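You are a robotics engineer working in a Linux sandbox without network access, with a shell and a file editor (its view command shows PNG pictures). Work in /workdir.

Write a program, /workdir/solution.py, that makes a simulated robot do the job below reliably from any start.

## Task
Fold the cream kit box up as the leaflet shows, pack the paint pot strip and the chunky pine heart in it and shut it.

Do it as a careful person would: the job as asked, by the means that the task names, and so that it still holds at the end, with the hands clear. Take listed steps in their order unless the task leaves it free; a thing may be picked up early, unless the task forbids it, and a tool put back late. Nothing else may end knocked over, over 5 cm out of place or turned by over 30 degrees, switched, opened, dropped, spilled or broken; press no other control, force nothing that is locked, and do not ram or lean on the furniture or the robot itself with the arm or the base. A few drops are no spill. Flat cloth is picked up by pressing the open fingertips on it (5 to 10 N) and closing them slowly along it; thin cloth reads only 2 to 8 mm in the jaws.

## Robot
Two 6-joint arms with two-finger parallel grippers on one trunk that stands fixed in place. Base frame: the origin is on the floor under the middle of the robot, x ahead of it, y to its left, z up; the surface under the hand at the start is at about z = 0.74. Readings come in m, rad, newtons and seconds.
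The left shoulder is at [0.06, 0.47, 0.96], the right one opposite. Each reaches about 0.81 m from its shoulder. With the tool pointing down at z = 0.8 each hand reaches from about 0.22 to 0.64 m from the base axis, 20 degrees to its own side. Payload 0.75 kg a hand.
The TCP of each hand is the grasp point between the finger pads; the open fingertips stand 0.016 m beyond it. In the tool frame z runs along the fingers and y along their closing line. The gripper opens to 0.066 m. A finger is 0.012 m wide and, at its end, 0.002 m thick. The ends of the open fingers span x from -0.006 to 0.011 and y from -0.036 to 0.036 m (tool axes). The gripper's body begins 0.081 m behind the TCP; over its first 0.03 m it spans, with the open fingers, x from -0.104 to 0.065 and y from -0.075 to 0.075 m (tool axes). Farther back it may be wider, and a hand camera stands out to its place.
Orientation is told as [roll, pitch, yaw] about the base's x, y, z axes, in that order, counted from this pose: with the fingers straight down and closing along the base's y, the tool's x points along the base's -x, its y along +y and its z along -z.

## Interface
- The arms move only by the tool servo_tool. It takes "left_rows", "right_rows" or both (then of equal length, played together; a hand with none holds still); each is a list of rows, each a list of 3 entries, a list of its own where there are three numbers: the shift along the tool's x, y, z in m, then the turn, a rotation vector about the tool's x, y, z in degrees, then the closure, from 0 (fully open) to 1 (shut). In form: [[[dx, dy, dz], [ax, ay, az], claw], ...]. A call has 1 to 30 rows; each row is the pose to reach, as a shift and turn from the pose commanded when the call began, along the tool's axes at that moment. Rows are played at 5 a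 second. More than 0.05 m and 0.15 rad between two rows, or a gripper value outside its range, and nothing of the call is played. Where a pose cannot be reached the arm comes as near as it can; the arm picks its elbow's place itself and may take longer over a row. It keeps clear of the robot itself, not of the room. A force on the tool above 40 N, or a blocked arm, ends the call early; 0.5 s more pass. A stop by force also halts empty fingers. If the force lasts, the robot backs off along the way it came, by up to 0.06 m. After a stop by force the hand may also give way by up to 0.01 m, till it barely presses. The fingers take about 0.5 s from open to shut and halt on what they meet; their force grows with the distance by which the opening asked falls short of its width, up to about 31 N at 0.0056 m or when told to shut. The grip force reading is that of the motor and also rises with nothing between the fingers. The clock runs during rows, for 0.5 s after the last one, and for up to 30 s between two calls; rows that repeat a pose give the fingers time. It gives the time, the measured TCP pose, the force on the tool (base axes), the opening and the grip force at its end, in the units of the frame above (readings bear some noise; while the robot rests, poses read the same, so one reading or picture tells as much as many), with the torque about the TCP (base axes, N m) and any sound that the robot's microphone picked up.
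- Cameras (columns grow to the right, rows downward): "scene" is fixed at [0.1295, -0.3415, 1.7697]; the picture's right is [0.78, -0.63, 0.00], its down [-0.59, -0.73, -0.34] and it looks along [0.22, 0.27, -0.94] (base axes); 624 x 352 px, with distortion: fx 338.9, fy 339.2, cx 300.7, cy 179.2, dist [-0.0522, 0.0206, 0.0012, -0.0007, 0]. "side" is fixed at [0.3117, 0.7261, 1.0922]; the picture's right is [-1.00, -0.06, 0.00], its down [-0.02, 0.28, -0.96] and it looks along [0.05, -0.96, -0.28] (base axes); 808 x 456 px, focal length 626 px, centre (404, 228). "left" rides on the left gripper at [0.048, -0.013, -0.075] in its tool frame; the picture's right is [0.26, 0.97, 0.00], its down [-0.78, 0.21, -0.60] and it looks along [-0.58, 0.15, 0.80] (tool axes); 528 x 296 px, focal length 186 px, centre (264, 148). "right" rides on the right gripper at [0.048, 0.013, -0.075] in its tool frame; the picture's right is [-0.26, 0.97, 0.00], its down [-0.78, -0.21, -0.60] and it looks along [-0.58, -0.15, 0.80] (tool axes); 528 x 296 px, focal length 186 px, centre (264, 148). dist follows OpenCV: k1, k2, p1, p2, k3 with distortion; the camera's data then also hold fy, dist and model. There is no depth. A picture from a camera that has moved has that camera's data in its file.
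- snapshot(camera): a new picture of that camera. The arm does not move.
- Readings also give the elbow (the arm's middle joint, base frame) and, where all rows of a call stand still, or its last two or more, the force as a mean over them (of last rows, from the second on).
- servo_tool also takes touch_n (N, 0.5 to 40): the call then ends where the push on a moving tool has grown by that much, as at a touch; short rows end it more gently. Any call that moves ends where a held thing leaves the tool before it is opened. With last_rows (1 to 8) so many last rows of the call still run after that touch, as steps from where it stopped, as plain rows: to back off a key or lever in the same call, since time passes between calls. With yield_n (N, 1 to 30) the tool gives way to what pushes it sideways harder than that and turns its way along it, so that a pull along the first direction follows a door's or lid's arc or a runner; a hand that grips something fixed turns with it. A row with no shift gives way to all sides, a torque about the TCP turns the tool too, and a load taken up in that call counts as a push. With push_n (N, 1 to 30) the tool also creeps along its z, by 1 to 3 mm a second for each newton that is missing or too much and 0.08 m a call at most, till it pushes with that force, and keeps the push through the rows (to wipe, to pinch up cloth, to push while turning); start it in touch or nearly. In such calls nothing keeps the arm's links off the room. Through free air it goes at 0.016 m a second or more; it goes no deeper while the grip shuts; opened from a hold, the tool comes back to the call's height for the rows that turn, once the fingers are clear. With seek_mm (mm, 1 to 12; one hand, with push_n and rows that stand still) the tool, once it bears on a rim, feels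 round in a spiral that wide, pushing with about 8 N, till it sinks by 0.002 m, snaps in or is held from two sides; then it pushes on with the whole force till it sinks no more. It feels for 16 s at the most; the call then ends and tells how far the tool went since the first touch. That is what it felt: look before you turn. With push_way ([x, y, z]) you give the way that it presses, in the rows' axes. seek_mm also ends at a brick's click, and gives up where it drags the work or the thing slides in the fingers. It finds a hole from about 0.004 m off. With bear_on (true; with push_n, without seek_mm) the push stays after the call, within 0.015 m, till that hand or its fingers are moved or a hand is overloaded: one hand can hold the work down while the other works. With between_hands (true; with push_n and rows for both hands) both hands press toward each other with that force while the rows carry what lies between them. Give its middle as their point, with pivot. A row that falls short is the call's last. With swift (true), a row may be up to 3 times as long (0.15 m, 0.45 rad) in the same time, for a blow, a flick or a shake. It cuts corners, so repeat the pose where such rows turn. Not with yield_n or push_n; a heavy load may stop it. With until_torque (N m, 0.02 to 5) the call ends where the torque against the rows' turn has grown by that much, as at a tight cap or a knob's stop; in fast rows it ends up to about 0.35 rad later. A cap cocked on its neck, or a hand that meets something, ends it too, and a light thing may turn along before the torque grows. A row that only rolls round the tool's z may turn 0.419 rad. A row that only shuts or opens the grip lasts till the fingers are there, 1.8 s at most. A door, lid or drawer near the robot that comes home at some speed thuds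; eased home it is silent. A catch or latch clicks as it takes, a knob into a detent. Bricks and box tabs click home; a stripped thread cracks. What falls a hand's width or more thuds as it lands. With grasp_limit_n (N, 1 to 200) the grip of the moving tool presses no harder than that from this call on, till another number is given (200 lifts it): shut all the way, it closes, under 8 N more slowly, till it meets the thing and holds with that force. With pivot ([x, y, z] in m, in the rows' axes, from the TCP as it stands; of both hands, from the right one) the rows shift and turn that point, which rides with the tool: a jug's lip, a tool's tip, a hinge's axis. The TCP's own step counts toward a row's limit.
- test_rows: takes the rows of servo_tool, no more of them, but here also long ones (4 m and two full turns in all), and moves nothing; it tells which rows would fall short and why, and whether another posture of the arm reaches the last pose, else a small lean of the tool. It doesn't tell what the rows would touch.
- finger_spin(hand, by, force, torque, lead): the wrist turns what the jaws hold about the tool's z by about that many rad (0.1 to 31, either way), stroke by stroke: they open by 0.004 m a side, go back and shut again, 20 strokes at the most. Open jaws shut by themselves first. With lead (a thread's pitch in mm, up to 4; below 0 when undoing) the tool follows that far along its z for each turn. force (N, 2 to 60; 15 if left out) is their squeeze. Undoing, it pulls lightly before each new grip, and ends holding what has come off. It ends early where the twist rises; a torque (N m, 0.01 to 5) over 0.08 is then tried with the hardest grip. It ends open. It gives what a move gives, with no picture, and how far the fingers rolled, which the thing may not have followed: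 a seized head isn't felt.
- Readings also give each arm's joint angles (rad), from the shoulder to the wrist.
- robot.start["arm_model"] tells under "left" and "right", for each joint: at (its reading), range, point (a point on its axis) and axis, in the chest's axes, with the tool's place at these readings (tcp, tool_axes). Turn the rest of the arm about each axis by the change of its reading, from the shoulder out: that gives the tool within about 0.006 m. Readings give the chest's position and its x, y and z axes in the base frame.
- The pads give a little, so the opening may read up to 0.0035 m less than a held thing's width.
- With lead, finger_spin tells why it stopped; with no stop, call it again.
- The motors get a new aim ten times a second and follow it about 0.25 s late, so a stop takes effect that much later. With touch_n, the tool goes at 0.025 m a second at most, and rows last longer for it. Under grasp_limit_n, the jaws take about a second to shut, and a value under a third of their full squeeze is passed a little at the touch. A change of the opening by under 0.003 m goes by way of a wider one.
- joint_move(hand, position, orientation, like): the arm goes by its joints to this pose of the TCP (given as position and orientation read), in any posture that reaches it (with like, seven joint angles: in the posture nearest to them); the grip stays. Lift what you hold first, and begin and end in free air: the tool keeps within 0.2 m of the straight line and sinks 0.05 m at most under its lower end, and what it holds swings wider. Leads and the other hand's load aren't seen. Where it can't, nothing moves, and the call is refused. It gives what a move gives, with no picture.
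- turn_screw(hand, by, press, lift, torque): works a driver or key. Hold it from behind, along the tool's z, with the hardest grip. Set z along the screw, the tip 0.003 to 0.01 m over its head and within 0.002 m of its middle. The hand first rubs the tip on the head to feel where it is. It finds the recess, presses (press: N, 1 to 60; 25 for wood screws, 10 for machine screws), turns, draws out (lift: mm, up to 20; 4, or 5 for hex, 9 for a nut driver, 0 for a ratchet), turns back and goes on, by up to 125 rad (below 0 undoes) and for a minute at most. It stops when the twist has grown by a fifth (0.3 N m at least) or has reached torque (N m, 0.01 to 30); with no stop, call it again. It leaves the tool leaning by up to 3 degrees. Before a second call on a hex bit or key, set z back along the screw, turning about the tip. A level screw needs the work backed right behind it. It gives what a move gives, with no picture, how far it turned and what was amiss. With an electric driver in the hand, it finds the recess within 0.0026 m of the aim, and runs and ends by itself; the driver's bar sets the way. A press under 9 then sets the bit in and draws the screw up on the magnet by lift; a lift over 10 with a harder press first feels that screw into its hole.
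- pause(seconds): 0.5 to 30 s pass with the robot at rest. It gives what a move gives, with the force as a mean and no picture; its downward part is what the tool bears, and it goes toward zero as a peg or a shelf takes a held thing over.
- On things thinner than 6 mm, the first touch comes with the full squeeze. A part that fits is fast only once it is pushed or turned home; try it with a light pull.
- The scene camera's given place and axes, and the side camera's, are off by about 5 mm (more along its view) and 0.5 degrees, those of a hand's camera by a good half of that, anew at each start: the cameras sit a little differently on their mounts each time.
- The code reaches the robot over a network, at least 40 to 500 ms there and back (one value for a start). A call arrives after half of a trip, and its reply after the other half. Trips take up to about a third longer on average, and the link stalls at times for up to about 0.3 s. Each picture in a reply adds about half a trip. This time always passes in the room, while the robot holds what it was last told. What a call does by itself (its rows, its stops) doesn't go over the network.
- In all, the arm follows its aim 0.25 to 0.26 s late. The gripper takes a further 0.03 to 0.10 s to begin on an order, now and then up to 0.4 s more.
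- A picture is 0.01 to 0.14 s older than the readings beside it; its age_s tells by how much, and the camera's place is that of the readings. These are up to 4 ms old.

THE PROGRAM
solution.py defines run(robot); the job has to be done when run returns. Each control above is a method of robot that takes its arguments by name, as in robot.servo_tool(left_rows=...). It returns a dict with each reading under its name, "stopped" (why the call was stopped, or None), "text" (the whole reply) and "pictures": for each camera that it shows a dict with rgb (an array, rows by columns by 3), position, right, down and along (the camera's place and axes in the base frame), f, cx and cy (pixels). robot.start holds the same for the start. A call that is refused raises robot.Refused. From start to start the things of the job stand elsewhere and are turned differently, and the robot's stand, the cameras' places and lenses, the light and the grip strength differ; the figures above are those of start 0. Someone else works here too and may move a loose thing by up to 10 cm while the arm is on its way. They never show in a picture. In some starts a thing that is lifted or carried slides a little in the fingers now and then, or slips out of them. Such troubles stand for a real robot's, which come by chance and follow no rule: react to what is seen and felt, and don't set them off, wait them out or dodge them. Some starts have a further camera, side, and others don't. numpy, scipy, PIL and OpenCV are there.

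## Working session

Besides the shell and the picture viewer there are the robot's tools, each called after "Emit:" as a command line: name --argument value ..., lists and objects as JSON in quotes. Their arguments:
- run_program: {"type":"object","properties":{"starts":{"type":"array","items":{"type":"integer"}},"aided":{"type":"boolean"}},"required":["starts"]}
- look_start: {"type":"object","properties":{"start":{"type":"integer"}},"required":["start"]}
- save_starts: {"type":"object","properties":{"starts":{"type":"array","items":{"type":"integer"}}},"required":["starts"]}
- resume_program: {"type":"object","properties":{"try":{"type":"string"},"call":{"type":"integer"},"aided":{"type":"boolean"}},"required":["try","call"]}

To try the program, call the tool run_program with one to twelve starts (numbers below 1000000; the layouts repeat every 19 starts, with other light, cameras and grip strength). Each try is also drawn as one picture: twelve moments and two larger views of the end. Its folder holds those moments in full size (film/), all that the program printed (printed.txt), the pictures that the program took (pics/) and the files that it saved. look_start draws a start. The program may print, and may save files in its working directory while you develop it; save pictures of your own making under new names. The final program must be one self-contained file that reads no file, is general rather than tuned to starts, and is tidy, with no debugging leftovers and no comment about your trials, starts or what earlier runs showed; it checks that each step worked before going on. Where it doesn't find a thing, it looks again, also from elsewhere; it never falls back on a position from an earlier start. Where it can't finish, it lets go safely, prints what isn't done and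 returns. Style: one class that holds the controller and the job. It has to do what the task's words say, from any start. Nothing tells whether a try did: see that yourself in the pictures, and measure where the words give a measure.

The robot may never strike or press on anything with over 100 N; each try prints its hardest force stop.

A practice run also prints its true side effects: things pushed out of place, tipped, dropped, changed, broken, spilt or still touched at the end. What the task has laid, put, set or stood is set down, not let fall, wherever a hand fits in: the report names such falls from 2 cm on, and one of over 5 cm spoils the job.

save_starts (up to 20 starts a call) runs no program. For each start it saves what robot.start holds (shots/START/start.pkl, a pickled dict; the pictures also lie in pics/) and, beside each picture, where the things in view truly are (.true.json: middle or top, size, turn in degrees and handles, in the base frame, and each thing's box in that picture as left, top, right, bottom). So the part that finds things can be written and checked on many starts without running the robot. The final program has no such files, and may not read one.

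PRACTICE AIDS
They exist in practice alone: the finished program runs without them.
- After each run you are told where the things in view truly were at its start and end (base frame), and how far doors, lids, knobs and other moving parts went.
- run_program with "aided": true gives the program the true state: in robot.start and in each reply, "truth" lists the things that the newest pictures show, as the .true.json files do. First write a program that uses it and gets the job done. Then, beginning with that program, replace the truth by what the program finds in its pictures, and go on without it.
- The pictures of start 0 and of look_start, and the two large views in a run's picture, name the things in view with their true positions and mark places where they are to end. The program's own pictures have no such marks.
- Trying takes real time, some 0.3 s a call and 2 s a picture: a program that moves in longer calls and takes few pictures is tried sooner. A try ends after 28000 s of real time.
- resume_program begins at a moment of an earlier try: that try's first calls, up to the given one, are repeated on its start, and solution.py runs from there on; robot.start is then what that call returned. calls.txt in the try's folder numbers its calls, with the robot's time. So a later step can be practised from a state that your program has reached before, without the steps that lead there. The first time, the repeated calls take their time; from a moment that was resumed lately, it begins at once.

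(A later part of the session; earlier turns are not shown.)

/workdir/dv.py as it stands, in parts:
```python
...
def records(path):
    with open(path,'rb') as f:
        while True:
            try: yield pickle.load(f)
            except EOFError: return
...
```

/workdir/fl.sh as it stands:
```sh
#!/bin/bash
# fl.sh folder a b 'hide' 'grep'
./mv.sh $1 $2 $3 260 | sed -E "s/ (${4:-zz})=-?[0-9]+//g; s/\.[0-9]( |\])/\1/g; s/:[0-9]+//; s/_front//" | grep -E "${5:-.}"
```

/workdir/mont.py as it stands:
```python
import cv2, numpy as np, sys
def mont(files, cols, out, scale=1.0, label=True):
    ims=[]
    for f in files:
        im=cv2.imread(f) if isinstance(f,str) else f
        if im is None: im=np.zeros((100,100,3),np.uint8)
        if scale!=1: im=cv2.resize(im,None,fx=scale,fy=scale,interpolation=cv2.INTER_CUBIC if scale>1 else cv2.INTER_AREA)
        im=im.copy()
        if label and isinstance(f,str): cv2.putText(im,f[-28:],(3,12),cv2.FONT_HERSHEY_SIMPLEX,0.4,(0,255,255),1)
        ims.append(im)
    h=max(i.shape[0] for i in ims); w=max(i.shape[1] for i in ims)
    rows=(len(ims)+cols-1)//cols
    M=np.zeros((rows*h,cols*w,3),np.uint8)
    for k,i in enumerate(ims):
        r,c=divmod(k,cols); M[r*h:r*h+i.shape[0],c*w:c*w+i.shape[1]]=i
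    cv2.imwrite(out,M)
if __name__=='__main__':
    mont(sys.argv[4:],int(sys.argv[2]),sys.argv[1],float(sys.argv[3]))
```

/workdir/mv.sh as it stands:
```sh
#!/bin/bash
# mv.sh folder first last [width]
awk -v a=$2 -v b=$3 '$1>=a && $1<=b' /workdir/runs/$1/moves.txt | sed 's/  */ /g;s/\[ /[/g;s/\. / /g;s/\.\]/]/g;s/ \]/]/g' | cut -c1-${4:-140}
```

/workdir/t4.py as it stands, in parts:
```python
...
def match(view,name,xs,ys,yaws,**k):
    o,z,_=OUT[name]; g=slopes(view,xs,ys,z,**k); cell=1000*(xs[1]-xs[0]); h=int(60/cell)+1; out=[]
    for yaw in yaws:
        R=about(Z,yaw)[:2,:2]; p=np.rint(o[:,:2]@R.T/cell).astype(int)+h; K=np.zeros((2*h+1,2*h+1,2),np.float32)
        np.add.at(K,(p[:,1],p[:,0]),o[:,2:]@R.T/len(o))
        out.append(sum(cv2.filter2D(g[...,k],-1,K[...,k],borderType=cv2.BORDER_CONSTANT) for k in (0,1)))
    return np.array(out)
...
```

View /workdir/runs/092_start22/film.png

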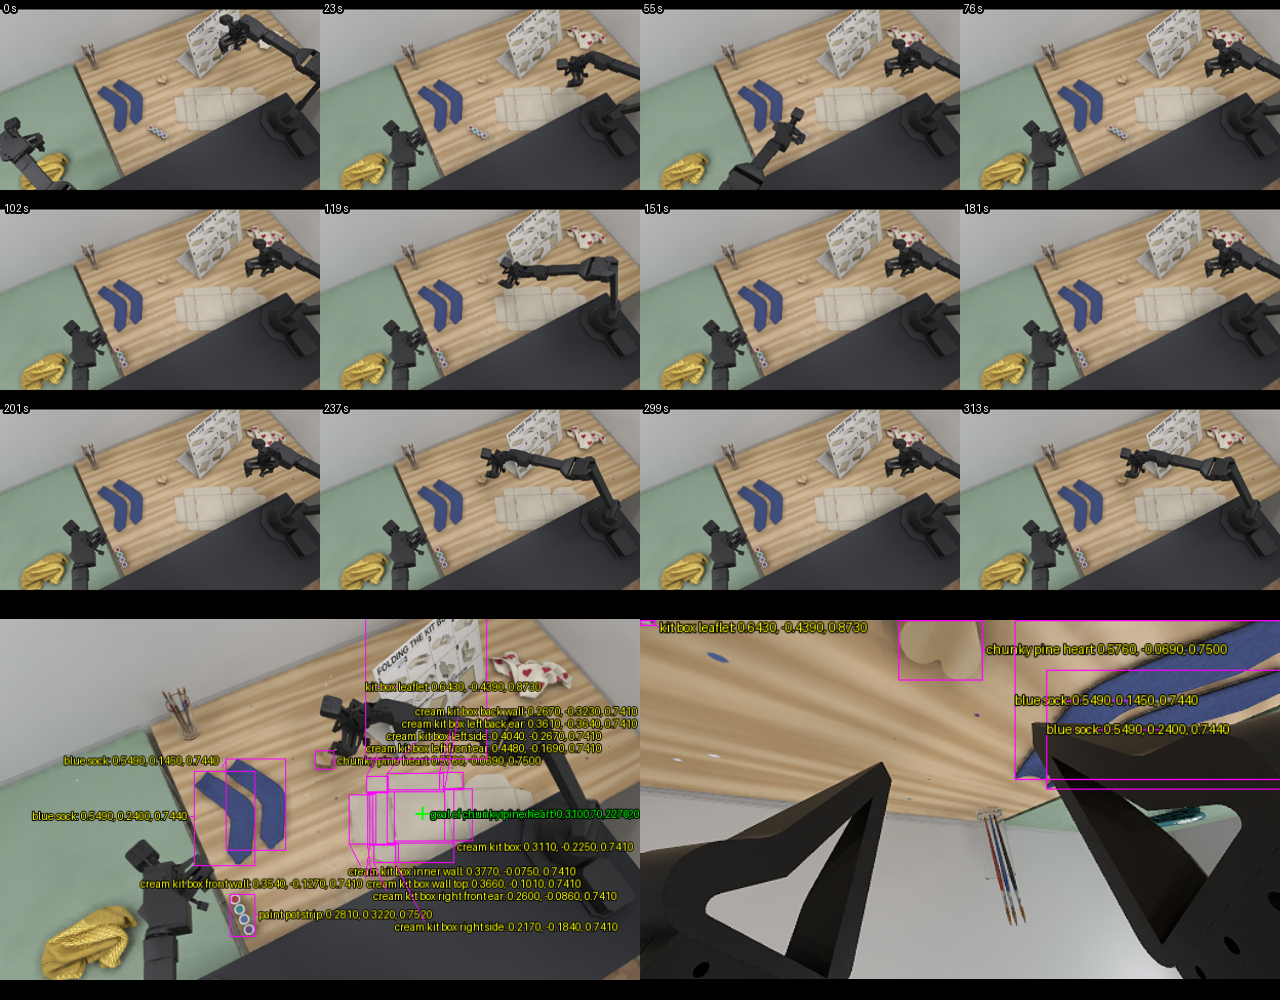

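```bash
cd /workdir; for s in 24 33; do echo "## $s"; sed -n '/STEP pack/,/DONE pack/p' runs/092_start$s/log.txt | cut -c1-120; done; python3 br.py 92 0 28 | tail -5 | cut -c1-700; for s in 21 24; do ./fl.sh 092_start$s 400 470 'Lb|Rb' 'roll' | head -14; done
```

```text
## 24
[570 1020] == STEP pack
[574 1027] spy paint 0.85 [288. 326.  90.] [284. 327. 752.] 90.0 0
[574 1027] carry paint left tilt 0 head 90 to [347.2 -43.3 748. ] cpu 67
[576 1032] spy paint 0.89 [287. 327.  90.] [284. 327. 752.] 90.0 0
[584 1050] spy paint 0.96 [344. -43. 182.] [342. -40. 754.] 2.0 0
[586 1053] spy pine  0.96 [374. 325.  46.] [371. 328. 750.] 47.0 0
[586 1053] carry pine  left tilt 0 head 314 to [346.6   8.7 748. ] cpu 68
[588 1057] spy pine  0.99 [374. 326.  48.] [371. 328. 750.] 47.0 0
[596 1074] spy pine  0.55 None [350.  13. 752.] 47.0 0
[600 1084] spy pine  0.51 None [350.  13. 752.] 47.0 0
[612 1107] spy pine  0.56 None [350.  13. 752.] 47.0 0
[614 1110] FAILED the pine heart is nowhere to be seen @ ['pack:969', 'find:795'] Rf=90 Lf=90 Rb=90 Lb=91 front=90 ridge
[621 1116] see survey 346,-13,180 off [ 1 -2 -1] ridge=90/83 inner=90/96 back=11/nan lid=36/35 
[624 1119] see survey 346,-12,180 off [ 1 -1 -1] ridge=90/83 inner=90/96 back=11/nan lid=36/35 
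[624 1119] == STEP pack
[628 1127] spy paint 0.96 [345. -44. 182.] [342. -40. 754.] 2.0 0
[632 1137] spy pine  0.52 None [350.  13. 752.] 47.0 0
[644 1160] spy pine  0.59 [352.   8.  42.] [350.  13. 752.] 47.0 0
[644 1160] == DONE pack Rs=89 Ls=89 Rf=90 Lf=90 Rb=90 Lb=91 front=90 ridge=83 inner=96 back=12 Rw=91 flap=58 box=345,-11
## 33
[512 1042] == STEP pack
[516 1049] spy paint 0.99 [294. 261.  -2.] [291. 265. 752.] 179.0 0
[516 1049] carry paint left tilt 0 head 90 to [343.8 -38.3 748. ] cpu 58
[518 1052] spy paint 0.93 [294. 262.  -2.] [291. 265. 752.] 179.0 0
[527 1076] spy paint 0.97 [345. -38.  -2.] [342. -31. 754.] 359.0 0
[529 1080] spy pine  0.95 [296. 324.  42.] [292. 327. 750.] 44.0 0
[529 1080] carry pine  left tilt 0 head 314 to [345.6  13.6 748. ] cpu 59
[531 1083] spy pine  0.94 [296. 324.  44.] [292. 327. 750.] 44.0 0
[539 1102] spy pine  0.58 None [350.  22. 752.] 44.0 0
[543 1113] spy pine  0.57 None [350.  22. 752.] 44.0 0
[549 1122] spy pine  0.56 None [350.  22. 752.] 44.0 0
[553 1128] spy pine  0.59 [641. -18.  78.] [350.  22. 752.] 44.0 0
[556 1136] spy pine  0.51 None [350.  22. 752.] 44.0 0
[561 1148] spy pine  0.55 None [350.  22. 752.] 44.0 0
[563 1152] FAILED the pine heart is nowhere to be seen @ ['pack:969', 'find:795'] Rf=90 Lf=90 front=90 ridge=93 inner=86
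[570 1160] see survey 346,-6,178 off [ 0 -4  0] back=15/nan lid=33/36 
[573 1163] see survey 346,-7,178 off [ 0 -5  0] back=15/nan lid=33/36 
[573 1163] == STEP pack
[577 1173] spy paint 0.97 [345. -38.  -2.] [342. -31. 754.] 359.0 0
[581 1185] spy pine  0.58 None [350.  22. 752.] 44.0 0
[587 1194] spy pine  0.58 None [350.  22. 752.] 44.0 0
[591 1200] spy pine  0.61 [640. -17.  76.] [350.  22. 752.] 44.0 0
[594 1208] spy pine  0.54 None [350.  22. 752.] 44.0 0
[599 1220] spy pine  0.59 [351.  13.  34.] [350.  22. 752.] 44.0 0
[599 1220] == DONE pack Rs=90 Ls=90 Rf=90 Lf=90 Rb=89 Lb=91 front=90 ridge=93 inner=86 back=12 Rw=92 flap=59 box=346,-2,
 498:ridge=90/83 inner=90/96 back=21/nan lid=45/40 flap=-2/1 Rw=85/86 Lw=86/90 501:ridge=90/83 inner=90/96 back=24/nan lid=42/40 flap=-0/1 Rw=84/86 Lw=86/90 511:ridge=90/83 inner=90/96 back=28/24 lid=38/nan Rw=83/86 518:ridge=90/83 inner=90/96 back=40/28 lid=31/nan Rw=92/92 520:ridge=90/83 inner=90/96 back=39/28 lid=29/41 flap=-2/-4 528:ridge=90/83 inner=90/96 back=9/12 lid=39/nan flap=58/58 |fold_lid 529 t1044 Rs=90 Ls=89 Rf=90 Lf=90 Rb=90 Lb=91 front=90 ridge=83 inner=96 back=12 Lw=90 flap=58 box=350,-2,180|
 |pack 557 t1103 Rs=90 Ls=89 Rf=90 Lf=90 Rb=90 Lb=91 front=90 ridge=83 inner=96 back=12 Rw=92 flap=58 box=350,-2,180|
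 562:ridge=90/83 inner=90/96 back=10/nan lid=37/34 flap=60/58 573:ridge=90/82 inner=90/97 lid=68/70 flap=59/58 587:ridge=90/82 inner=90/97 back=88/88 lid=93/94 |shut 589 t1162 Rs=90 Rf=90 Lf=90 Rb=90 front=90 ridge=82 inner=97 back=88 lid=94 Rw=92 Lw=89 flap=86 box=354,1,180|
 |<lambda> 592 t1168|

418 roll l [-37 -101 37] lag [2 1 -0] F [4 -2 2] op 65 0 | Rs=89 Ls=90 Rf=92 Lf=92 front=30 ridge=1 inner=73 box=348,-20,178
419 roll l [-43 -61 70] lag [-3 -5 -4] F [3 -4 3] op 66 0 | Rs=89 Ls=90 Rf=92 Lf=92 front=84 ridge=1 inner=73 box=348,-20,178
420 roll l [-41 -69 59] lag [-1 -3 -4] F [-0 -1 1] op 44 0 | Rs=89 Ls=90 Rf=92 Lf=92 front=83 ridge=1 inner=74 box=348,-20,178
421 roll l [-41 -67 49] lag [-1 -4 -1] F [4 -4 1] op 45 0 | Rs=89 Ls=90 Rf=92 Lf=92 front=81 ridge=3 inner=94 box=348,-20,178
422 roll l [-41 -65 40] lag [-1 -3 -1] F [0 -1 2] op 45 0 | Rs=89 Ls=90 Rf=92 Lf=92 front=80 ridge=4 inner=109 box=348,-20,178
423 roll l [-41 -64 35] lag [-1 -0 2] F [2 -4 4] op 44 30 | Rs=90 Ls=90 Rf=89 Lf=90 front=78 ridge=-2 inner=121 box=348,-20,178
424 roll l [-41 -64 35] lag [-1 1 7] F [6 -7 10] op 39 27 | Rs=91 Ls=91 Rf=92 Lf=93 front=82 ridge=-2 inner=125 box=348,-20,178
425 roll l [-41 -65 36] lag [-1 16 15] F [-1 4 13] op 34 25 | Rs=92 Ls=92 Rf=93 Lf=93 front=85 ridge=-2 inner=130 box=348,-20,178
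446 roll l [-39 -98 46] lag [0 -0 -3] F [3 -3 2] op 65 0 | Rs=91 Ls=90 Rf=89 Lf=89 front=48 ridge=20 inner=83 box=348,-22,178
447 roll l [-40 -59 70] lag [-0 -3 -3] F [4 -5 2] op 65 0 | Rs=91 Ls=90 Rf=90 Lf=89 front=85 ridge=20 inner=76 box=348,-22,178
448 roll l [-40 -68 60] lag [-0 -2 -3] F [-1 -1 2] op 45 0 | Rs=91 Ls=90 Rf=90 Lf=90 front=83 ridge=20 inner=76 box=348,-22,178
449 roll l [-41 -65 49] lag [-1 -2 -1] F [3 -5 1] op 44 0 | Rs=91 Ls=90 Rf=90 Lf=90 front=83 ridge=20 inner=76 box=348,-22,178
450 roll l [-41 -64 40] lag [-1 -2 -1] F [2 -2 1] op 44 0 | Rs=91 Ls=90 Rf=90 Lf=90 front=80 ridge=22 inner=91 box=348,-22,178
451 roll l [-41 -64 33] lag [-1 -1 0] F [6 -3 3] op 42 1 | Rs=91 Ls=90 Rf=90 Lf=89 front=81 ridge=20 inner=105 box=348,-22,178
457 roll l [-39 -106 34] lag [0 -3 -1] F [4 -2 2] op 65 0 | Rs=89 Ls=85 Rf=91 Lf=90 front=26 ridge=3 inner=72 box=345,-13,180
458 roll l [-41 -62 72] lag [-1 -6 -2] F [4 -4 2] op 65 0 | Rs=89 Ls=85 Rf=91 Lf=90 front=82 ridge=3 inner=72 box=345,-13,180
459 roll l [-42 -71 60] lag [-2 -6 -3] F [-2 1 2] op 45 0 | Rs=89 Ls=85 Rf=91 Lf=90 front=79 ridge=3 inner=75 box=345,-13,180
460 roll l [-43 -68 50] lag [-3 -5 -0] F [3 -4 2] op 45 0 | Rs=89 Ls=85 Rf=91 Lf=90 front=79 ridge=4 inner=94 box=345,-13,180
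461 roll l [-43 -65 42] lag [-3 -3 0] F [3 -3 3] op 45 0 | Rs=89 Ls=86 Rf=91 Lf=91 front=80 ridge=6 inner=105 box=345,-13,180
462 roll l [-42 -64 36] lag [-2 -0 2] F [2 -3 4] op 44 29 | Rs=90 Ls=90 Rf=90 Lf=89 front=78 ridge=-1 inner=121 box=345,-13,180
463 roll l [-42 -64 36] lag [-2 2 8] F [2 -4 8] op 42 29 | Rs=91 Ls=90 Rf=92 Lf=90 front=80 ridge=-1 inner=122 box=345,-13,180
464 roll l [-42 -74 32] lag [-2 7 10] F [1 -1 15] op 12 28 | Rs=92 Ls=89 Rf=90 Lf=90 front=91 ridge=29 inner=134 box=344,-13,181
```

```bash
cd /workdir; for s in 19 26 28 30 33; do echo "## $s"; ./fl.sh 092_start$s 300 520 'Lb|Rb|Rs|Ls' 'roll' | sed -n 2,10p | sed -E 's/ box=.*//; s/ roll l//'; done; echo; ./fl.sh 092_start21 450 480 'Lb|Rb|Rs|Ls' 'roll|lock' | sed -E 's/ box=.*//'
```

```text
## 19
476 [-42 -61 70] lag [-2 -4 -3] F [4 -4 1] op 65 0 | Rf=91 Lf=90 front=85 ridge=1 inner=72
477 [-41 -70 58] lag [-1 -4 -4] F [0 -1 2] op 44 0 | Rf=91 Lf=90 front=83 ridge=1 inner=75
478 [-43 -66 48] lag [-3 -3 -2] F [5 -4 3] op 44 0 | Rf=91 Lf=90 front=83 ridge=3 inner=95
479 [-43 -64 39] lag [-3 -2 -2] F [4 -5 2] op 45 1 | Rf=91 Lf=90 front=82 ridge=4 inner=108
480 [-41 -64 31] lag [-1 -0 -1] F [4 -4 2] op 39 0 | Rf=90 Lf=89 front=86 ridge=5 inner=120
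481 [-42 -68 27] lag [-2 -2 -1] F [3 -4 3] op 24 4 | Rf=90 Lf=90 front=90 ridge=8 inner=138
482 [-41 -76 22] lag [-1 5 1] F [-3 4 5] op 6 21 | Rf=90 Lf=90 front=90 ridge=55 inner=125
483 [-41 -73 21] lag [0 2 -1] F [2 -0 -0] op 21 7 | Rf=90 Lf=90 front=90 ridge=40 inner=124
484 [-41 -73 22] lag [0 2 0] F [2 -2 -0] op 12 5 | Rf=90 Lf=90 front=90 ridge=41 inner=128
## 26
428 [-41 -60 71] lag [-1 -3 -3] F [3 -5 1] op 66 0 | Rf=92 Lf=91 front=86 ridge=1 inner=74
429 [-41 -69 58] lag [-1 -4 -4] F [-2 -1 2] op 44 0 | Rf=92 Lf=91 front=83 ridge=1 inner=74
430 [-42 -65 50] lag [-2 -2 -0] F [3 -4 2] op 44 0 | Rf=92 Lf=91 front=85 ridge=2 inner=90
431 [-43 -63 41] lag [-3 -1 0] F [4 -4 2] op 44 0 | Rf=92 Lf=91 front=86 ridge=4 inner=103
432 [-40 -63 33] lag [-0 -0 0] F [4 -4 3] op 39 0 | Rf=92 Lf=89 front=87 ridge=5 inner=117
433 [-40 -65 28] lag [-0 0 0] F [4 -4 3] op 32 0 | Rf=92 Lf=90 front=90 ridge=6 inner=128
434 [-40 -76 23] lag [-0 4 1] F [-0 1 8] op 7 9 | Rf=90 Lf=90 front=90 ridge=58 inner=122
435 [-40 -74 21] lag [0 1 -1] F [-1 2 -2] op 13 0 | Rf=90 Lf=90 front=90 ridge=49 inner=122
436 [-40 -75 23] lag [0 1 -0] F [2 -2 1] op 9 6 | Rf=90 Lf=90 front=90 ridge=52 inner=124
## 28
393 [-41 -60 71] lag [-1 -3 -3] F [4 -4 2] op 66 0 | Rf=92 Lf=90 front=87 ridge=1 inner=68
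394 [-40 -69 59] lag [-0 -3 -4] F [-0 -2 1] op 44 0 | Rf=92 Lf=90 front=85 ridge=1 inner=72
395 [-41 -65 49] lag [-1 -2 -1] F [4 -3 2] op 44 0 | Rf=92 Lf=90 front=86 ridge=3 inner=90
396 [-42 -63 40] lag [-2 -1 -1] F [2 -2 2] op 45 0 | Rf=92 Lf=90 front=87 ridge=5 inner=104
397 [-40 -64 31] lag [-0 -1 -1] F [3 -3 2] op 39 0 | Rf=92 Lf=89 front=86 ridge=6 inner=118
398 [-40 -65 28] lag [-0 0 0] F [2 -2 3] op 33 2 | Rf=91 Lf=90 front=89 ridge=7 inner=127
399 [-39 -77 22] lag [0 3 0] F [1 -1 5] op 7 14 | Rf=90 Lf=90 front=90 ridge=55 inner=124
400 [-38 -77 21] lag [1 0 -0] F [-1 1 -1] op 13 0 | Rf=90 Lf=90 front=90 ridge=51 inner=123
401 [-38 -77 21] lag [1 0 -1] F [-6 6 1] op 8 6 | Rf=90 Lf=90 front=90 ridge=53 inner=124
## 30
459 [-41 -59 71] lag [-1 -3 -3] F [3 -5 1] op 66 0 | Rf=91 Lf=90 front=87 ridge=1 inner=74
460 [-41 -69 59] lag [-1 -4 -3] F [-0 -1 1] op 44 0 | Rf=91 Lf=90 front=84 ridge=1 inner=74
461 [-41 -65 50] lag [-1 -1 -1] F [4 -5 2] op 44 1 | Rf=91 Lf=90 front=86 ridge=2 inner=90
462 [-42 -64 40] lag [-2 -2 -0] F [3 -5 2] op 44 0 | Rf=91 Lf=90 front=84 ridge=4 inner=106
463 [-42 -65 33] lag [-2 -1 0] F [3 -4 4] op 37 1 | Rf=91 Lf=89 front=86 ridge=5 inner=120
464 [-41 -65 29] lag [-1 0 0] F [4 -4 3] op 32 0 | Rf=90 Lf=90 front=89 ridge=6 inner=129
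465 [-39 -76 22] lag [0 4 1] F [-0 1 6] op 7 15 | Rf=90 Lf=90 front=90 ridge=57 inner=122
466 [-38 -73 22] lag [1 3 -0] F [-4 4 -3] op 13 1 | Rf=90 Lf=90 front=90 ridge=47 inner=123
467 [-39 -75 22] lag [0 1 -0] F [-0 -1 0] op 9 7 | Rf=90 Lf=90 front=90 ridge=51 inner=125
## 33
411 [-40 -59 68] lag [-0 -2 -5] F [4 -4 1] op 65 0 | Rf=92 Lf=91 front=89 ridge=1 inner=75
412 [-41 -67 56] lag [-1 -1 -7] F [0 -2 1] op 45 0 | Rf=92 Lf=91 front=87 ridge=1 inner=75
413 [-41 -63 47] lag [-1 -0 -3] F [6 -6 3] op 45 0 | Rf=92 Lf=91 front=90 ridge=2 inner=91
414 [-43 -62 38] lag [-3 -0 -2] F [4 -5 3] op 45 0 | Rf=92 Lf=91 front=90 ridge=4 inner=104
415 [-44 -64 31] lag [-4 -0 -1] F [6 -6 4] op 37 0 | Rf=92 Lf=91 front=90 ridge=5 inner=119
416 [-42 -65 25] lag [-2 1 -2] F [6 -7 3] op 35 3 | Rf=90 Lf=90 front=88 ridge=6 inner=129
417 [-42 -77 18] lag [-2 4 -2] F [3 -2 6] op 6 20 | Rf=90 Lf=90 front=91 ridge=53 inner=126
418 [-41 -73 16] lag [1 3 -1] F [3 -2 2] op 13 2 | Rf=90 Lf=90 front=90 ridge=44 inner=125
419 [-41 -74 17] lag [0 2 -1] F [2 -3 2] op 11 7 | Rf=90 Lf=90 front=90 ridge=45 inner=126

450 roll l [-41 -64 40] lag [-1 -2 -1] F [2 -2 1] op 44 0 | Rf=90 Lf=90 front=80 ridge=22 inner=91
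451 roll l [-41 -64 33] lag [-1 -1 0] F [6 -3 3] op 42 1 | Rf=90 Lf=89 front=81 ridge=20 inner=105
453 roll r [6 54 4] lag [3 2 -0] F [-2 -4 19] op 25 0 | Rf=90 Lf=89 front=86 ridge=25 inner=114
454 roll l [-39 -65 27] lag [0 0 -0] F [3 -1 2] op 33 0 | Rf=90 Lf=89 front=86 ridge=25 inner=114
455 roll l [-37 -75 22] lag [2 6 1] F [1 1 7] op 7 11 | Rf=90 Lf=90 front=90 ridge=58 inner=122
456 roll l [-36 -73 23] lag [1 1 0] F [2 -0 -2] op 13 0 | Rf=90 Lf=90 front=90 ridge=48 inner=123
457 roll l [-36 -74 23] lag [1 0 1] F [4 -3 0] op 8 7 | Rf=90 Lf=90 front=90 ridge=52 inner=125
460 lock r [63 -34 94] lag [1 0 -2] F [2 4 1] op 45 0 | Rf=90 Lf=90 front=90 ridge=56 inner=123
462 lock r [62 -78 72] lag [-0 -0 -2] F [2 4 1] op 0 24 | Rf=90 Lf=90 front=90 ridge=56 inner=123
463 lock r [62 -76 60] lag [0 1 -1] F [-1 -2 1] op 0 23 | Rf=90 Lf=90 front=90 ridge=56 inner=123
464 lock r [63 -78 57] lag [1 -0 2] F [1 1 20] op 0 24 | Rf=90 Lf=90 front=90 ridge=59 inner=121 back=-2 lid=-1
465 lock r [62 -77 57] lag [0 0 2] F [2 5 32] op 0 23 | Rf=90 Lf=90 front=90 ridge=59 inner=121 back=-2 lid=-1
468 lock l [-41 -75 24] lag [-0 1 2] F [-5 5 -1] op 8 11 | Rf=90 Lf=90 front=90 ridge=72 inner=106 back=-1
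471 lock l [-41 -75 24] lag [-0 1 2] F [-2 1 -0] op 8 11 | Rf=90 Lf=90 front=90 ridge=72 inner=105 back=-1
472 lock r [62 -79 62] lag [0 -1 -1] F [-0 -1 -2] op 0 23 | Rf=90 Lf=90 front=90 ridge=71 inner=109
473 lock r [61 -75 71] lag [-0 0 -3] F [-2 -6 -2] op 0 23 | Rf=90 Lf=90 front=90 ridge=71 inner=109
474 lock r [62 -74 59] lag [0 1 -2] F [-0 -0 1] op 0 24 | Rf=90 Lf=90 front=90 ridge=71 inner=109
475 lock r [62 -75 55] lag [0 0 0] F [2 3 19] op 0 24 | Rf=90 Lf=90 front=90 ridge=76 inner=105 back=-2 lid=-1
476 lock r [62 -74 54] lag [0 1 -0] F [2 4 31] op 0 24 | Rf=90 Lf=90 front=90 ridge=85 inner=96 back=-2 lid=-1
477 lock r [60 -74 59] lag [-1 1 -4] F [0 -0 -3] op 0 24 | Rf=90 Lf=90 front=90 ridge=86 inner=94
478 lock r [61 -29 92] lag [-0 0 -4] F [-2 -6 -2] op 0 24 | Rf=90 Lf=90 front=90 ridge=86 inner=94
480 lock l [-39 -75 91] lag [1 1 -1] F [-1 0 -2] op 33 0 | Rf=90 Lf=90 front=90 ridge=85 inner=94
```

```bash
cd /workdir; cat > t2.py <<'E'
from dv import *
from mont import mont
ims=[]
for run,call in (('092_start24',596),('092_start33',539),('092_start33',553),('092_start19',None)):
    recs=list(records(f'runs/{run}/pics.pkl'))
    r=[x for x in recs if x['call']==call][0] if call else [x for x in recs if 'find' in x['where']][-1]
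    ims.append(r['pic']['rgb'][:,:,::-1].copy())
mont(ims,2,'v/a.png',1.6)
E
python3 t2.py
```

```text
(no output)
```

View /workdir/v/a.png

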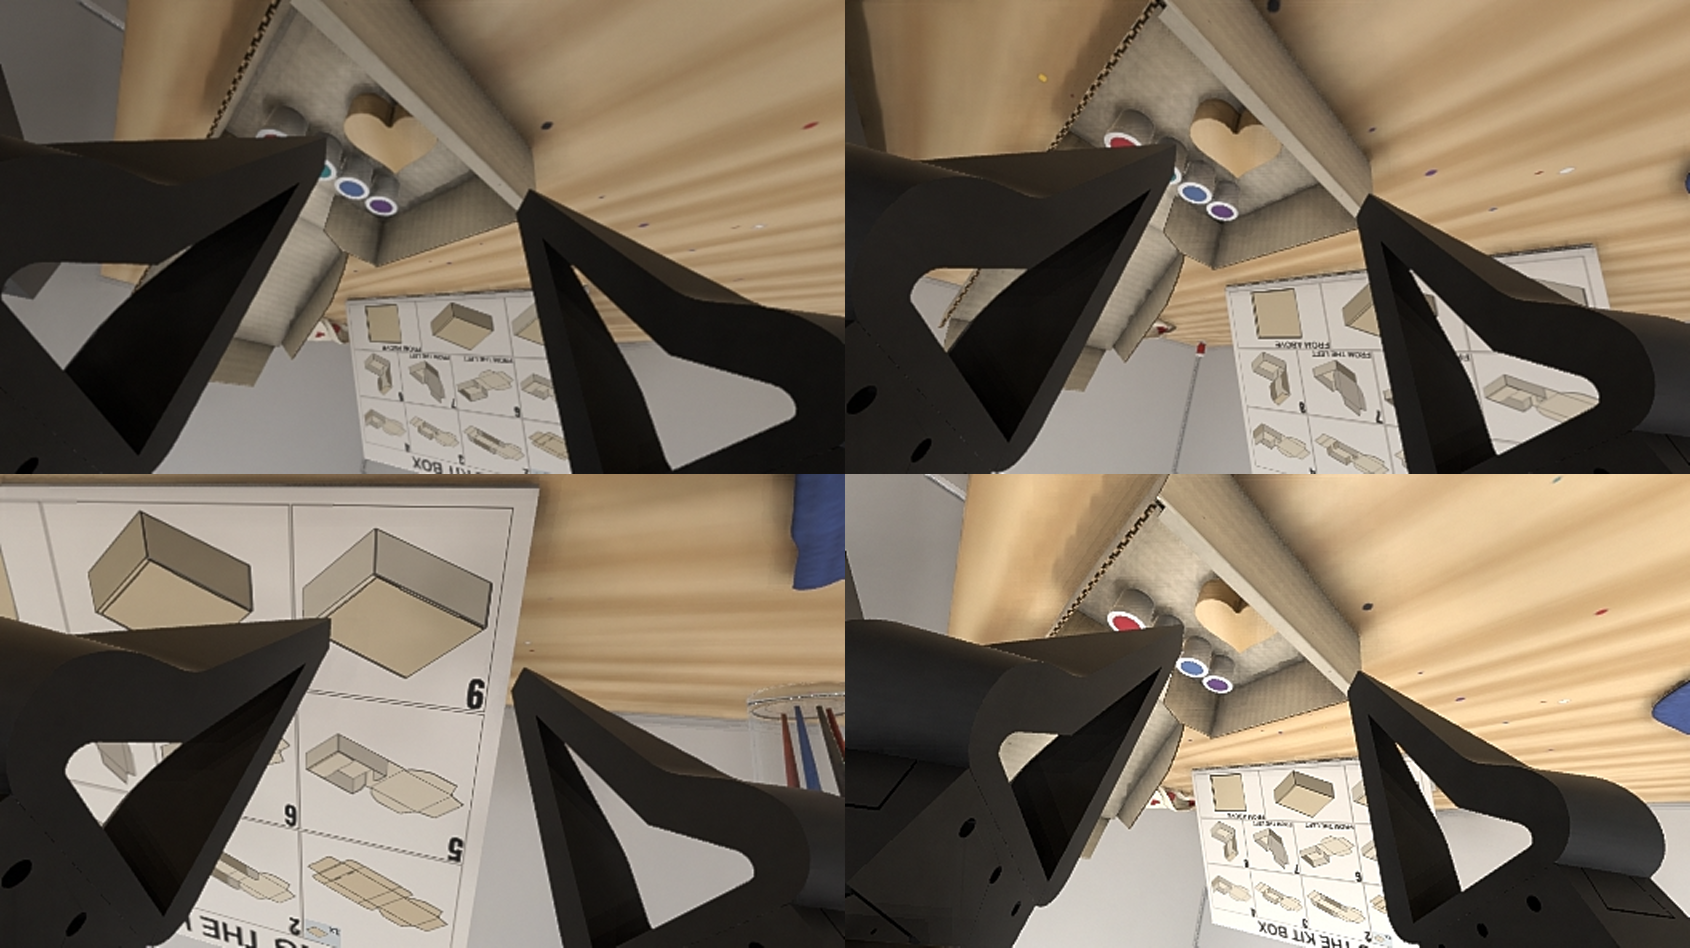

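```bash
cd /workdir; cat > t3.py <<'E'
import glob,re,numpy as np
rows=[]
for d in sorted(glob.glob('runs/08[2-9]_*')+glob.glob('runs/09[0-2]_*')):
    last={}; ev=[]
    try: L=open(d+'/log.txt').read().splitlines()
    except: continue
    carry=None
    for l in L:
        m=re.match(r'\[(\d+) \d+\] spy (\w+) +([\d.]+) (None|\[[^\]]*\]) ?(\[[^\]]*\])? ?([\d.]+)? ?(\d+)?',l)
        if m:
            c,n,f,b,t,yaw,tilt=m.groups(); f=float(f)
            if t:
                t=np.array(t[1:-1].split(),float)
                b=None if b=='None' else np.array(b[1:-1].split(),float)
                rows.append((n,f,None if b is None else np.linalg.norm(b[:2]-t[:2]),d,c))
                if n in last and np.linalg.norm(last[n][:2]-t[:2])>3:
                    if carry and carry[0]==n and np.linalg.norm(carry[1][:2]-t[:2])<20: pass
                    else: ev.append(f'{c}:{n} {last[n][:2]}->{t[:2]} tilt {tilt}'+(f' (to {carry[1][:2]})' if carry and carry[0]==n else ''))
                last[n]=t
        m=re.match(r'\[(\d+) \d+\] carry (\w+) .* to \[([^\]]*)\]',l)
        if m: carry=(m[2],np.array(m[3].split(),float))
    if ev: print(d,ev)
for n in ('paint','pine'):
    good=np.array([r[1] for r in rows if r[0]==n and r[2] is not None and r[2]<15])
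    print(n,len(good),np.percentile(good,[0,2,10,25,50,90]).round(2),'false',[(r[1],r[3][5:],r[4]) for r in rows if r[0]==n and r[2] is not None and r[2]>=15])
E
python3 t3.py
```

```text
runs/082_start10 ['62:pine [459. 251.]->[480. 250.] tilt 0 (to [290. 320.])']
runs/082_start3 ['85:paint [284. 262.]->[304. 312.] tilt 85']
runs/083_start10 ['55:pine [459. 251.]->[273. 331.] tilt 0 (to [290. 320.])']
runs/083_start3 ['55:paint [315.  99.]->[308. 142.] tilt 0 (to [289. 320.])']
runs/089_start12 ['49:paint [442.  55.]->[497.  23.] tilt 0 (to [290. 320.])']
runs/089_start6 ['64:paint [465.  59.]->[441. -38.] tilt 0 (to [290. 260.])']
runs/092_start26 ['66:paint [696. 164.]->[265. 242.] tilt 0 (to [285.8 255.8])']
paint 119 [0.71 0.78 0.89 0.93 0.96 0.99] false []
pine 130 [0.58 0.59 0.68 0.73 0.88 0.97] false [(0.59, '092_start33', '553'), (0.61, '092_start33', '591')]
```

```bash
cd /workdir; sed -n '/STEP fold_lid/,/DONE fold_lid/p' runs/092_start28/log.txt | sed -E 's/ridge=[0-9\/]+ inner=[0-9\/]+ //' | cut -c1-130; ./fl.sh 092_start28 430 490 'Lb|Rb|Rs|Ls|Rf|Lf|front|ridge|inner|flap' 'wing' | cut -c1-130; grep -h "see fold_wing" runs/092_*/log.txt | grep -oE "[LR]w=(8|9)[0-9]/[0-9]+" | tr '\n' ' '
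```

```text
[429 829] == STEP fold_lid
[437 841] see straddle 349,-11,180 off [ 0 -5  0] flap=-1/0 
[446 863] see let_go:1111 350,-11,179 off [ 1 -5 -1] flap=17/16 
[456 886] see raise_lid 350,-10,179 off [ 0 -4 -1] back=36/29 lid=41/48 flap=-2/0 
[458 890] see fold_wing 350,-9,180 off [ 0 -3  0] back=35/29 lid=41/nan Lw=0/0 
[466 912] see fold_wing 350,-9,180 off [ 0 -3  0] back=31/28 lid=37/nan Lw=91/90 
[468 917] see fold_wing 349,-12,180 off [-1 -6  0] back=28/28 lid=42/nan Rw=0/0 
[476 939] see fold_wing 349,-12,180 off [-1 -6  0] back=37/27 lid=35/nan Rw=77/90 
[478 942] see fold_wing 348,-13,180 off [-2 -7  0] back=39/27 lid=33/nan Rw=80/90 
[482 949] see fold_wing 347,-14,180 off [-3 -8  0] back=40/26 lid=33/nan Rw=79/86 
[484 952] see fold_wing 346,-16,180 off [ -4 -10   0] back=42/26 lid=30/nan Rw=80/86 
[488 959] see fold_wing 346,-18,180 off [ -4 -12   0] back=43/26 lid=29/nan Rw=80/86 
[488 959] FAILED the right wing doesn't stay in @ ['fold_lid:1411'] Rs=90 Ls=89 Rf=90 Lf=90 Rb=90 Lb=91 front=90 back=26 Rw=86 fla
[498 975] see survey 346,-2,180 off [-2 -3  0] back=21/nan lid=45/40 flap=-2/1 Rw=85/86 Lw=86/90 
[501 980] see survey 346,-3,180 off [-2 -4  0] back=24/nan lid=42/40 flap=-0/1 Rw=84/86 Lw=86/90 
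[501 980] == STEP fold_lid
[511 998] see fold_wing 348,-12,180 off [-2 -9  0] back=28/24 lid=38/nan Rw=83/86 
[518 1017] see fold_wing 347,-12,180 off [ -3 -10   0] back=40/28 lid=31/nan Rw=92/92 
[520 1023] see take_flap 347,-10,180 off [-3 -8  0] back=39/28 lid=29/41 flap=-2/-4 
[528 1041] see fold_flap 347,-9,180 off [-3 -7  0] back=9/12 lid=39/nan flap=58/58 
[529 1044] == DONE fold_lid Rs=90 Ls=89 Rf=90 Lf=90 Rb=90 Lb=91 front=90 back=12 Lw=90 flap=58 box=350,-2,180 cpu 64
457 fold_wing r [-123 162 188] lag [-1 1 -2] F [-8 -4 1] op 50 0 | back=29 box=350,-6,180
459 fold_wing r [-106 154 142] lag [0 0 -5] F [-8 -4 -0] op 50 0 | back=29 box=350,-6,180
460 fold_wing r [-105 153 142] lag [1 0 -5] F [-7 -3 -1] op 2 25 | lid=48 box=350,-6,180
462 fold_wing r [-40 149 147] lag [-2 4 -2] F [-4 -3 -1] op 2 25 | lid=38 Lw=154 box=350,-6,180
464 fold_wing r [-69 120 153] lag [0 0 -2] F [4 5 -1] op 1 24 | lid=42 Lw=94 box=350,-6,180
465 fold_wing r [-70 114 211] lag [1 1 -4] F [-1 0 -3] op 40 0 | back=28 Lw=90 box=350,-6,180
467 fold_wing r [122 186 174] lag [0 0 -5] F [1 0 2] op 50 0 | back=28 box=350,-6,180
469 fold_wing r [107 169 135] lag [0 2 -4] F [2 2 1] op 50 0 | back=28 box=350,-6,180
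470 fold_wing r [105 167 136] lag [-1 -0 -3] F [1 1 1] op 1 24 | lid=42 box=350,-6,180
472 fold_wing r [42 146 146] lag [4 1 -3] F [-4 -3 -0] op 2 25 | lid=40 Rw=154 box=350,-6,180
474 fold_wing r [71 119 154] lag [1 0 -1] F [-3 -6 -1] op 1 25 | lid=39 Rw=93 box=350,-6,180
475 fold_wing r [71 111 216] lag [-0 -2 0] F [-1 -1 -3] op 39 0 | back=27 Rw=90 box=350,-6,180
477 fold_wing r [82 123 201] lag [-0 -0 -1] F [-1 -1 1] op 49 0 | back=27 Rw=90 box=350,-6,180
479 fold_wing r [77 126 159] lag [-0 1 -0] F [0 0 1] op 49 0 | lid=40 Rw=90 box=350,-6,180
480 fold_wing r [77 127 158] lag [-0 1 -1] F [-0 -0 2] op 0 18 | lid=40 Rw=86 box=350,-6,180
481 fold_wing r [82 124 218] lag [0 1 -1] F [-1 0 -3] op 40 0 | back=26 Rw=86 box=350,-6,180
483 fold_wing r [81 122 202] lag [0 0 -2] F [-1 -0 2] op 49 0 | back=26 Rw=86 box=350,-6,180
485 fold_wing r [78 125 159] lag [0 -1 -2] F [0 -0 2] op 49 0 | lid=40 Rw=86 box=350,-6,180
486 fold_wing r [78 125 158] lag [0 -0 -3] F [-0 -0 1] op 0 19 | lid=40 Rw=86 box=350,-6,180
487 fold_wing r [80 123 220] lag [-0 -2 -0] F [-1 0 -3] op 40 0 | back=26 Rw=86 box=350,-6,180
Lw=93/92 Rw=92/91 Lw=95/93 Rw=91/92 Lw=92/91 Rw=91/91 Lw=93/92 Rw=93/91 Lw=91/90 Rw=80/90 Rw=80/86 Rw=80/86 Rw=83/86 Rw=92/92 Lw=93/92 Rw=92/91 Lw=93/91 Rw=92/92 
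```

```bash
cd /workdir; grep -h "DONE fold_sides" runs/092_*/log.txt | cut -c1-120; ./fl.sh 092_start21 150 330 'zz' 'sweep|let_go' | sed -E 's/ lag.*op/ op/; s/ box.*//' | grep -B2 -A2 -E "[fb]=-" | head -40; for k in raise_lid fold_wing fold_flap; do echo $k; grep -h "see $k" runs/09[0-2]_*/log.txt | grep -oE "back=[0-9]+/[0-9nan]+ lid=[0-9]+/[0-9nan]+" | sed -E 's/back=|lid=//g' | tr '\n' ';'; echo; done
```

```text
[333 583] == DONE fold_sides Rs=88 Ls=87 Rf=-14 Lf=-11 Rb=-14 Lb=-11 box=395,-26,175 cpu 38
[289 616] == DONE fold_sides Rs=90 Ls=87 Rf=-22 Lf=-16 Rb=-22 Lb=-16 box=378,-33,175 cpu 38
[293 508] == DONE fold_sides Rs=88 Ls=85 Rf=-17 Lf=-5 Rb=-18 Lb=-5 box=385,-31,179 cpu 37
[296 625] == DONE fold_sides Rs=90 Ls=84 Rf=-21 Lf=-1 Rb=-21 Lb=-2 box=400,-31,178 cpu 37
[253 482] == DONE fold_sides Rs=90 Ls=86 Rf=-20 Lf=-8 Rb=-20 Lb=-8 box=410,-28,176 cpu 34
[315 540] == DONE fold_sides Rs=88 Ls=87 Rf=-14 Lf=-8 Rb=-14 Lb=-8 box=396,-37,178 cpu 37
[269 538] == DONE fold_sides Rs=89 Ls=87 Rf=-16 Lf=-11 Rb=-16 Lb=-11 box=410,-26,176 cpu 35
175 let_go r [-117 53 105] op 66 0 | Rs=1 Ls=64
177 let_go r [-13 53 129] op 66 0 | Rs=1 Ls=64
182 sweep r [-52 56 7] op 23 5 | Rs=1 Ls=140 Lf=-6 Lb=-6
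184 sweep r [-62 56 6] op 50 0 | Rs=1 Ls=83
185 let_go r [-68 55 15] op 60 0 | Ls=83
186 let_go r [-116 54 101] op 65 0 | Ls=83
188 let_go r [-14 54 129] op 65 0 | Ls=83
193 sweep r [-42 57 9] op 27 6 | Ls=145 Lf=-11 Lb=-11
195 sweep r [-54 56 7] op 61 0 | Ls=89 Lf=-16 Lb=-16
196 let_go r [-56 56 16] op 65 0 | Ls=89 Lf=-16 Lb=-16
197 let_go r [-116 55 100] op 65 0 | Ls=89 Lf=-16 Lb=-16
199 let_go r [-14 53 129] op 65 0 | Ls=89 Lf=-16 Lb=-16
224 let_go r [102 56 28] op 63 0 | Rs=10 Ls=88 Lf=-16 Lb=-16
225 let_go r [116 54 99] op 63 0 | Rs=10 Ls=88 Lf=-16 Lb=-16
227 let_go r [14 58 127] op 63 0 | Rs=10 Ls=88 Lf=-16 Lb=-16
234 let_go r [96 56 27] op 66 0 | Rs=23 Ls=88 Lf=-16 Lb=-16
235 let_go r [116 55 101] op 66 0 | Rs=23 Ls=88 Lf=-16 Lb=-16
237 let_go r [16 55 130] op 66 0 | Rs=23 Ls=88 Lf=-16 Lb=-16
244 let_go r [92 56 27] op 60 0 | Rs=34 Ls=88 Lf=-16 Lb=-16
245 let_go r [117 55 99] op 65 0 | Rs=34 Ls=88 Lf=-16 Lb=-16
247 let_go r [14 55 129] op 65 0 | Rs=34 Ls=88 Lf=-16 Lb=-16
254 let_go r [74 56 18] op 22 1 | Rs=88 Ls=88 Lf=-16 Lb=-16
255 let_go r [114 56 99] op 65 0 | Rs=63 Ls=88 Lf=-16 Lb=-16
257 let_go r [15 57 128] op 65 0 | Rs=63 Ls=88 Lf=-16 Lb=-16
262 sweep r [55 55 6] op 23 5 | Rs=140 Ls=88 Rf=-8 Lf=-16 Rb=-8 Lb=-16
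264 sweep r [65 54 6] op 47 0 | Rs=83 Ls=88 Lf=-16 Lb=-16
265 let_go r [72 55 14] op 57 0 | Rs=83 Ls=88 Lf=-16 Lb=-16
266 let_go r [118 56 100] op 65 0 | Rs=83 Ls=88 Lf=-16 Lb=-16
268 let_go r [15 58 128] op 65 0 | Rs=83 Ls=88 Lf=-16 Lb=-16
282 sweep r [42 53 8] op 26 8 | Rs=147 Ls=88 Rf=-16 Lf=-16 Rb=-16 Lb=-16
284 sweep r [55 54 7] op 62 0 | Rs=90 Ls=87 Rf=-22 Lf=-16 Rb=-22 Lb=-16
285 let_go r [59 56 12] op 66 0 | Rs=90 Ls=87 Rf=-22 Lf=-16 Rb=-22 Lb=-16
286 let_go r [117 54 99] op 66 0 | Rs=90 Ls=87 Rf=-22 Lf=-16 Rb=-22 Lb=-16
288 let_go r [13 56 129] op 66 0 | Rs=90 Ls=87 Rf=-22 Lf=-16 Rb=-22 Lb=-16
raise_lid
34/30 41/44;34/30 41/44;37/30 40/46;35/30 41/48;35/30 42/46;36/29 41/48;36/30 40/47;35/30 42/47;
fold_wing
34/30 40/nan;35/29 41/nan;32/29 45/nan;30/29 40/nan;34/30 39/nan;35/30 41/nan;33/30 44/nan;31/30 41/nan;36/30 39/nan;35/30 41/nan;32/30 44/nan;31/29 40/nan;36/30 41/nan;35/30 41/nan;32/30 45/nan;29/28 41/nan;34/30 41/nan;34/30 42/nan;30/30 46/nan;29/28 40/nan;35/29 41/nan;31/28 37/nan;28/28 42/nan;37/27 35/nan;39/27 33/nan;40/26 33/nan;42/26 30/nan;43/26 29/nan;28/24 38/nan;40/28 31/nan;35/30 41/nan;34/30 40/nan;30/30 44/nan;29/28 39/nan;35/30 41/nan;34/29 39/nan;31/29 42/nan;31/28 38/nan;
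fold_flap
11/12 40/nan;12/12 40/nan;12/12 40/nan;9/12 39/nan;11/12 38/nan;9/12 39/nan;11/12 39/nan;11/12 38/nan;
```

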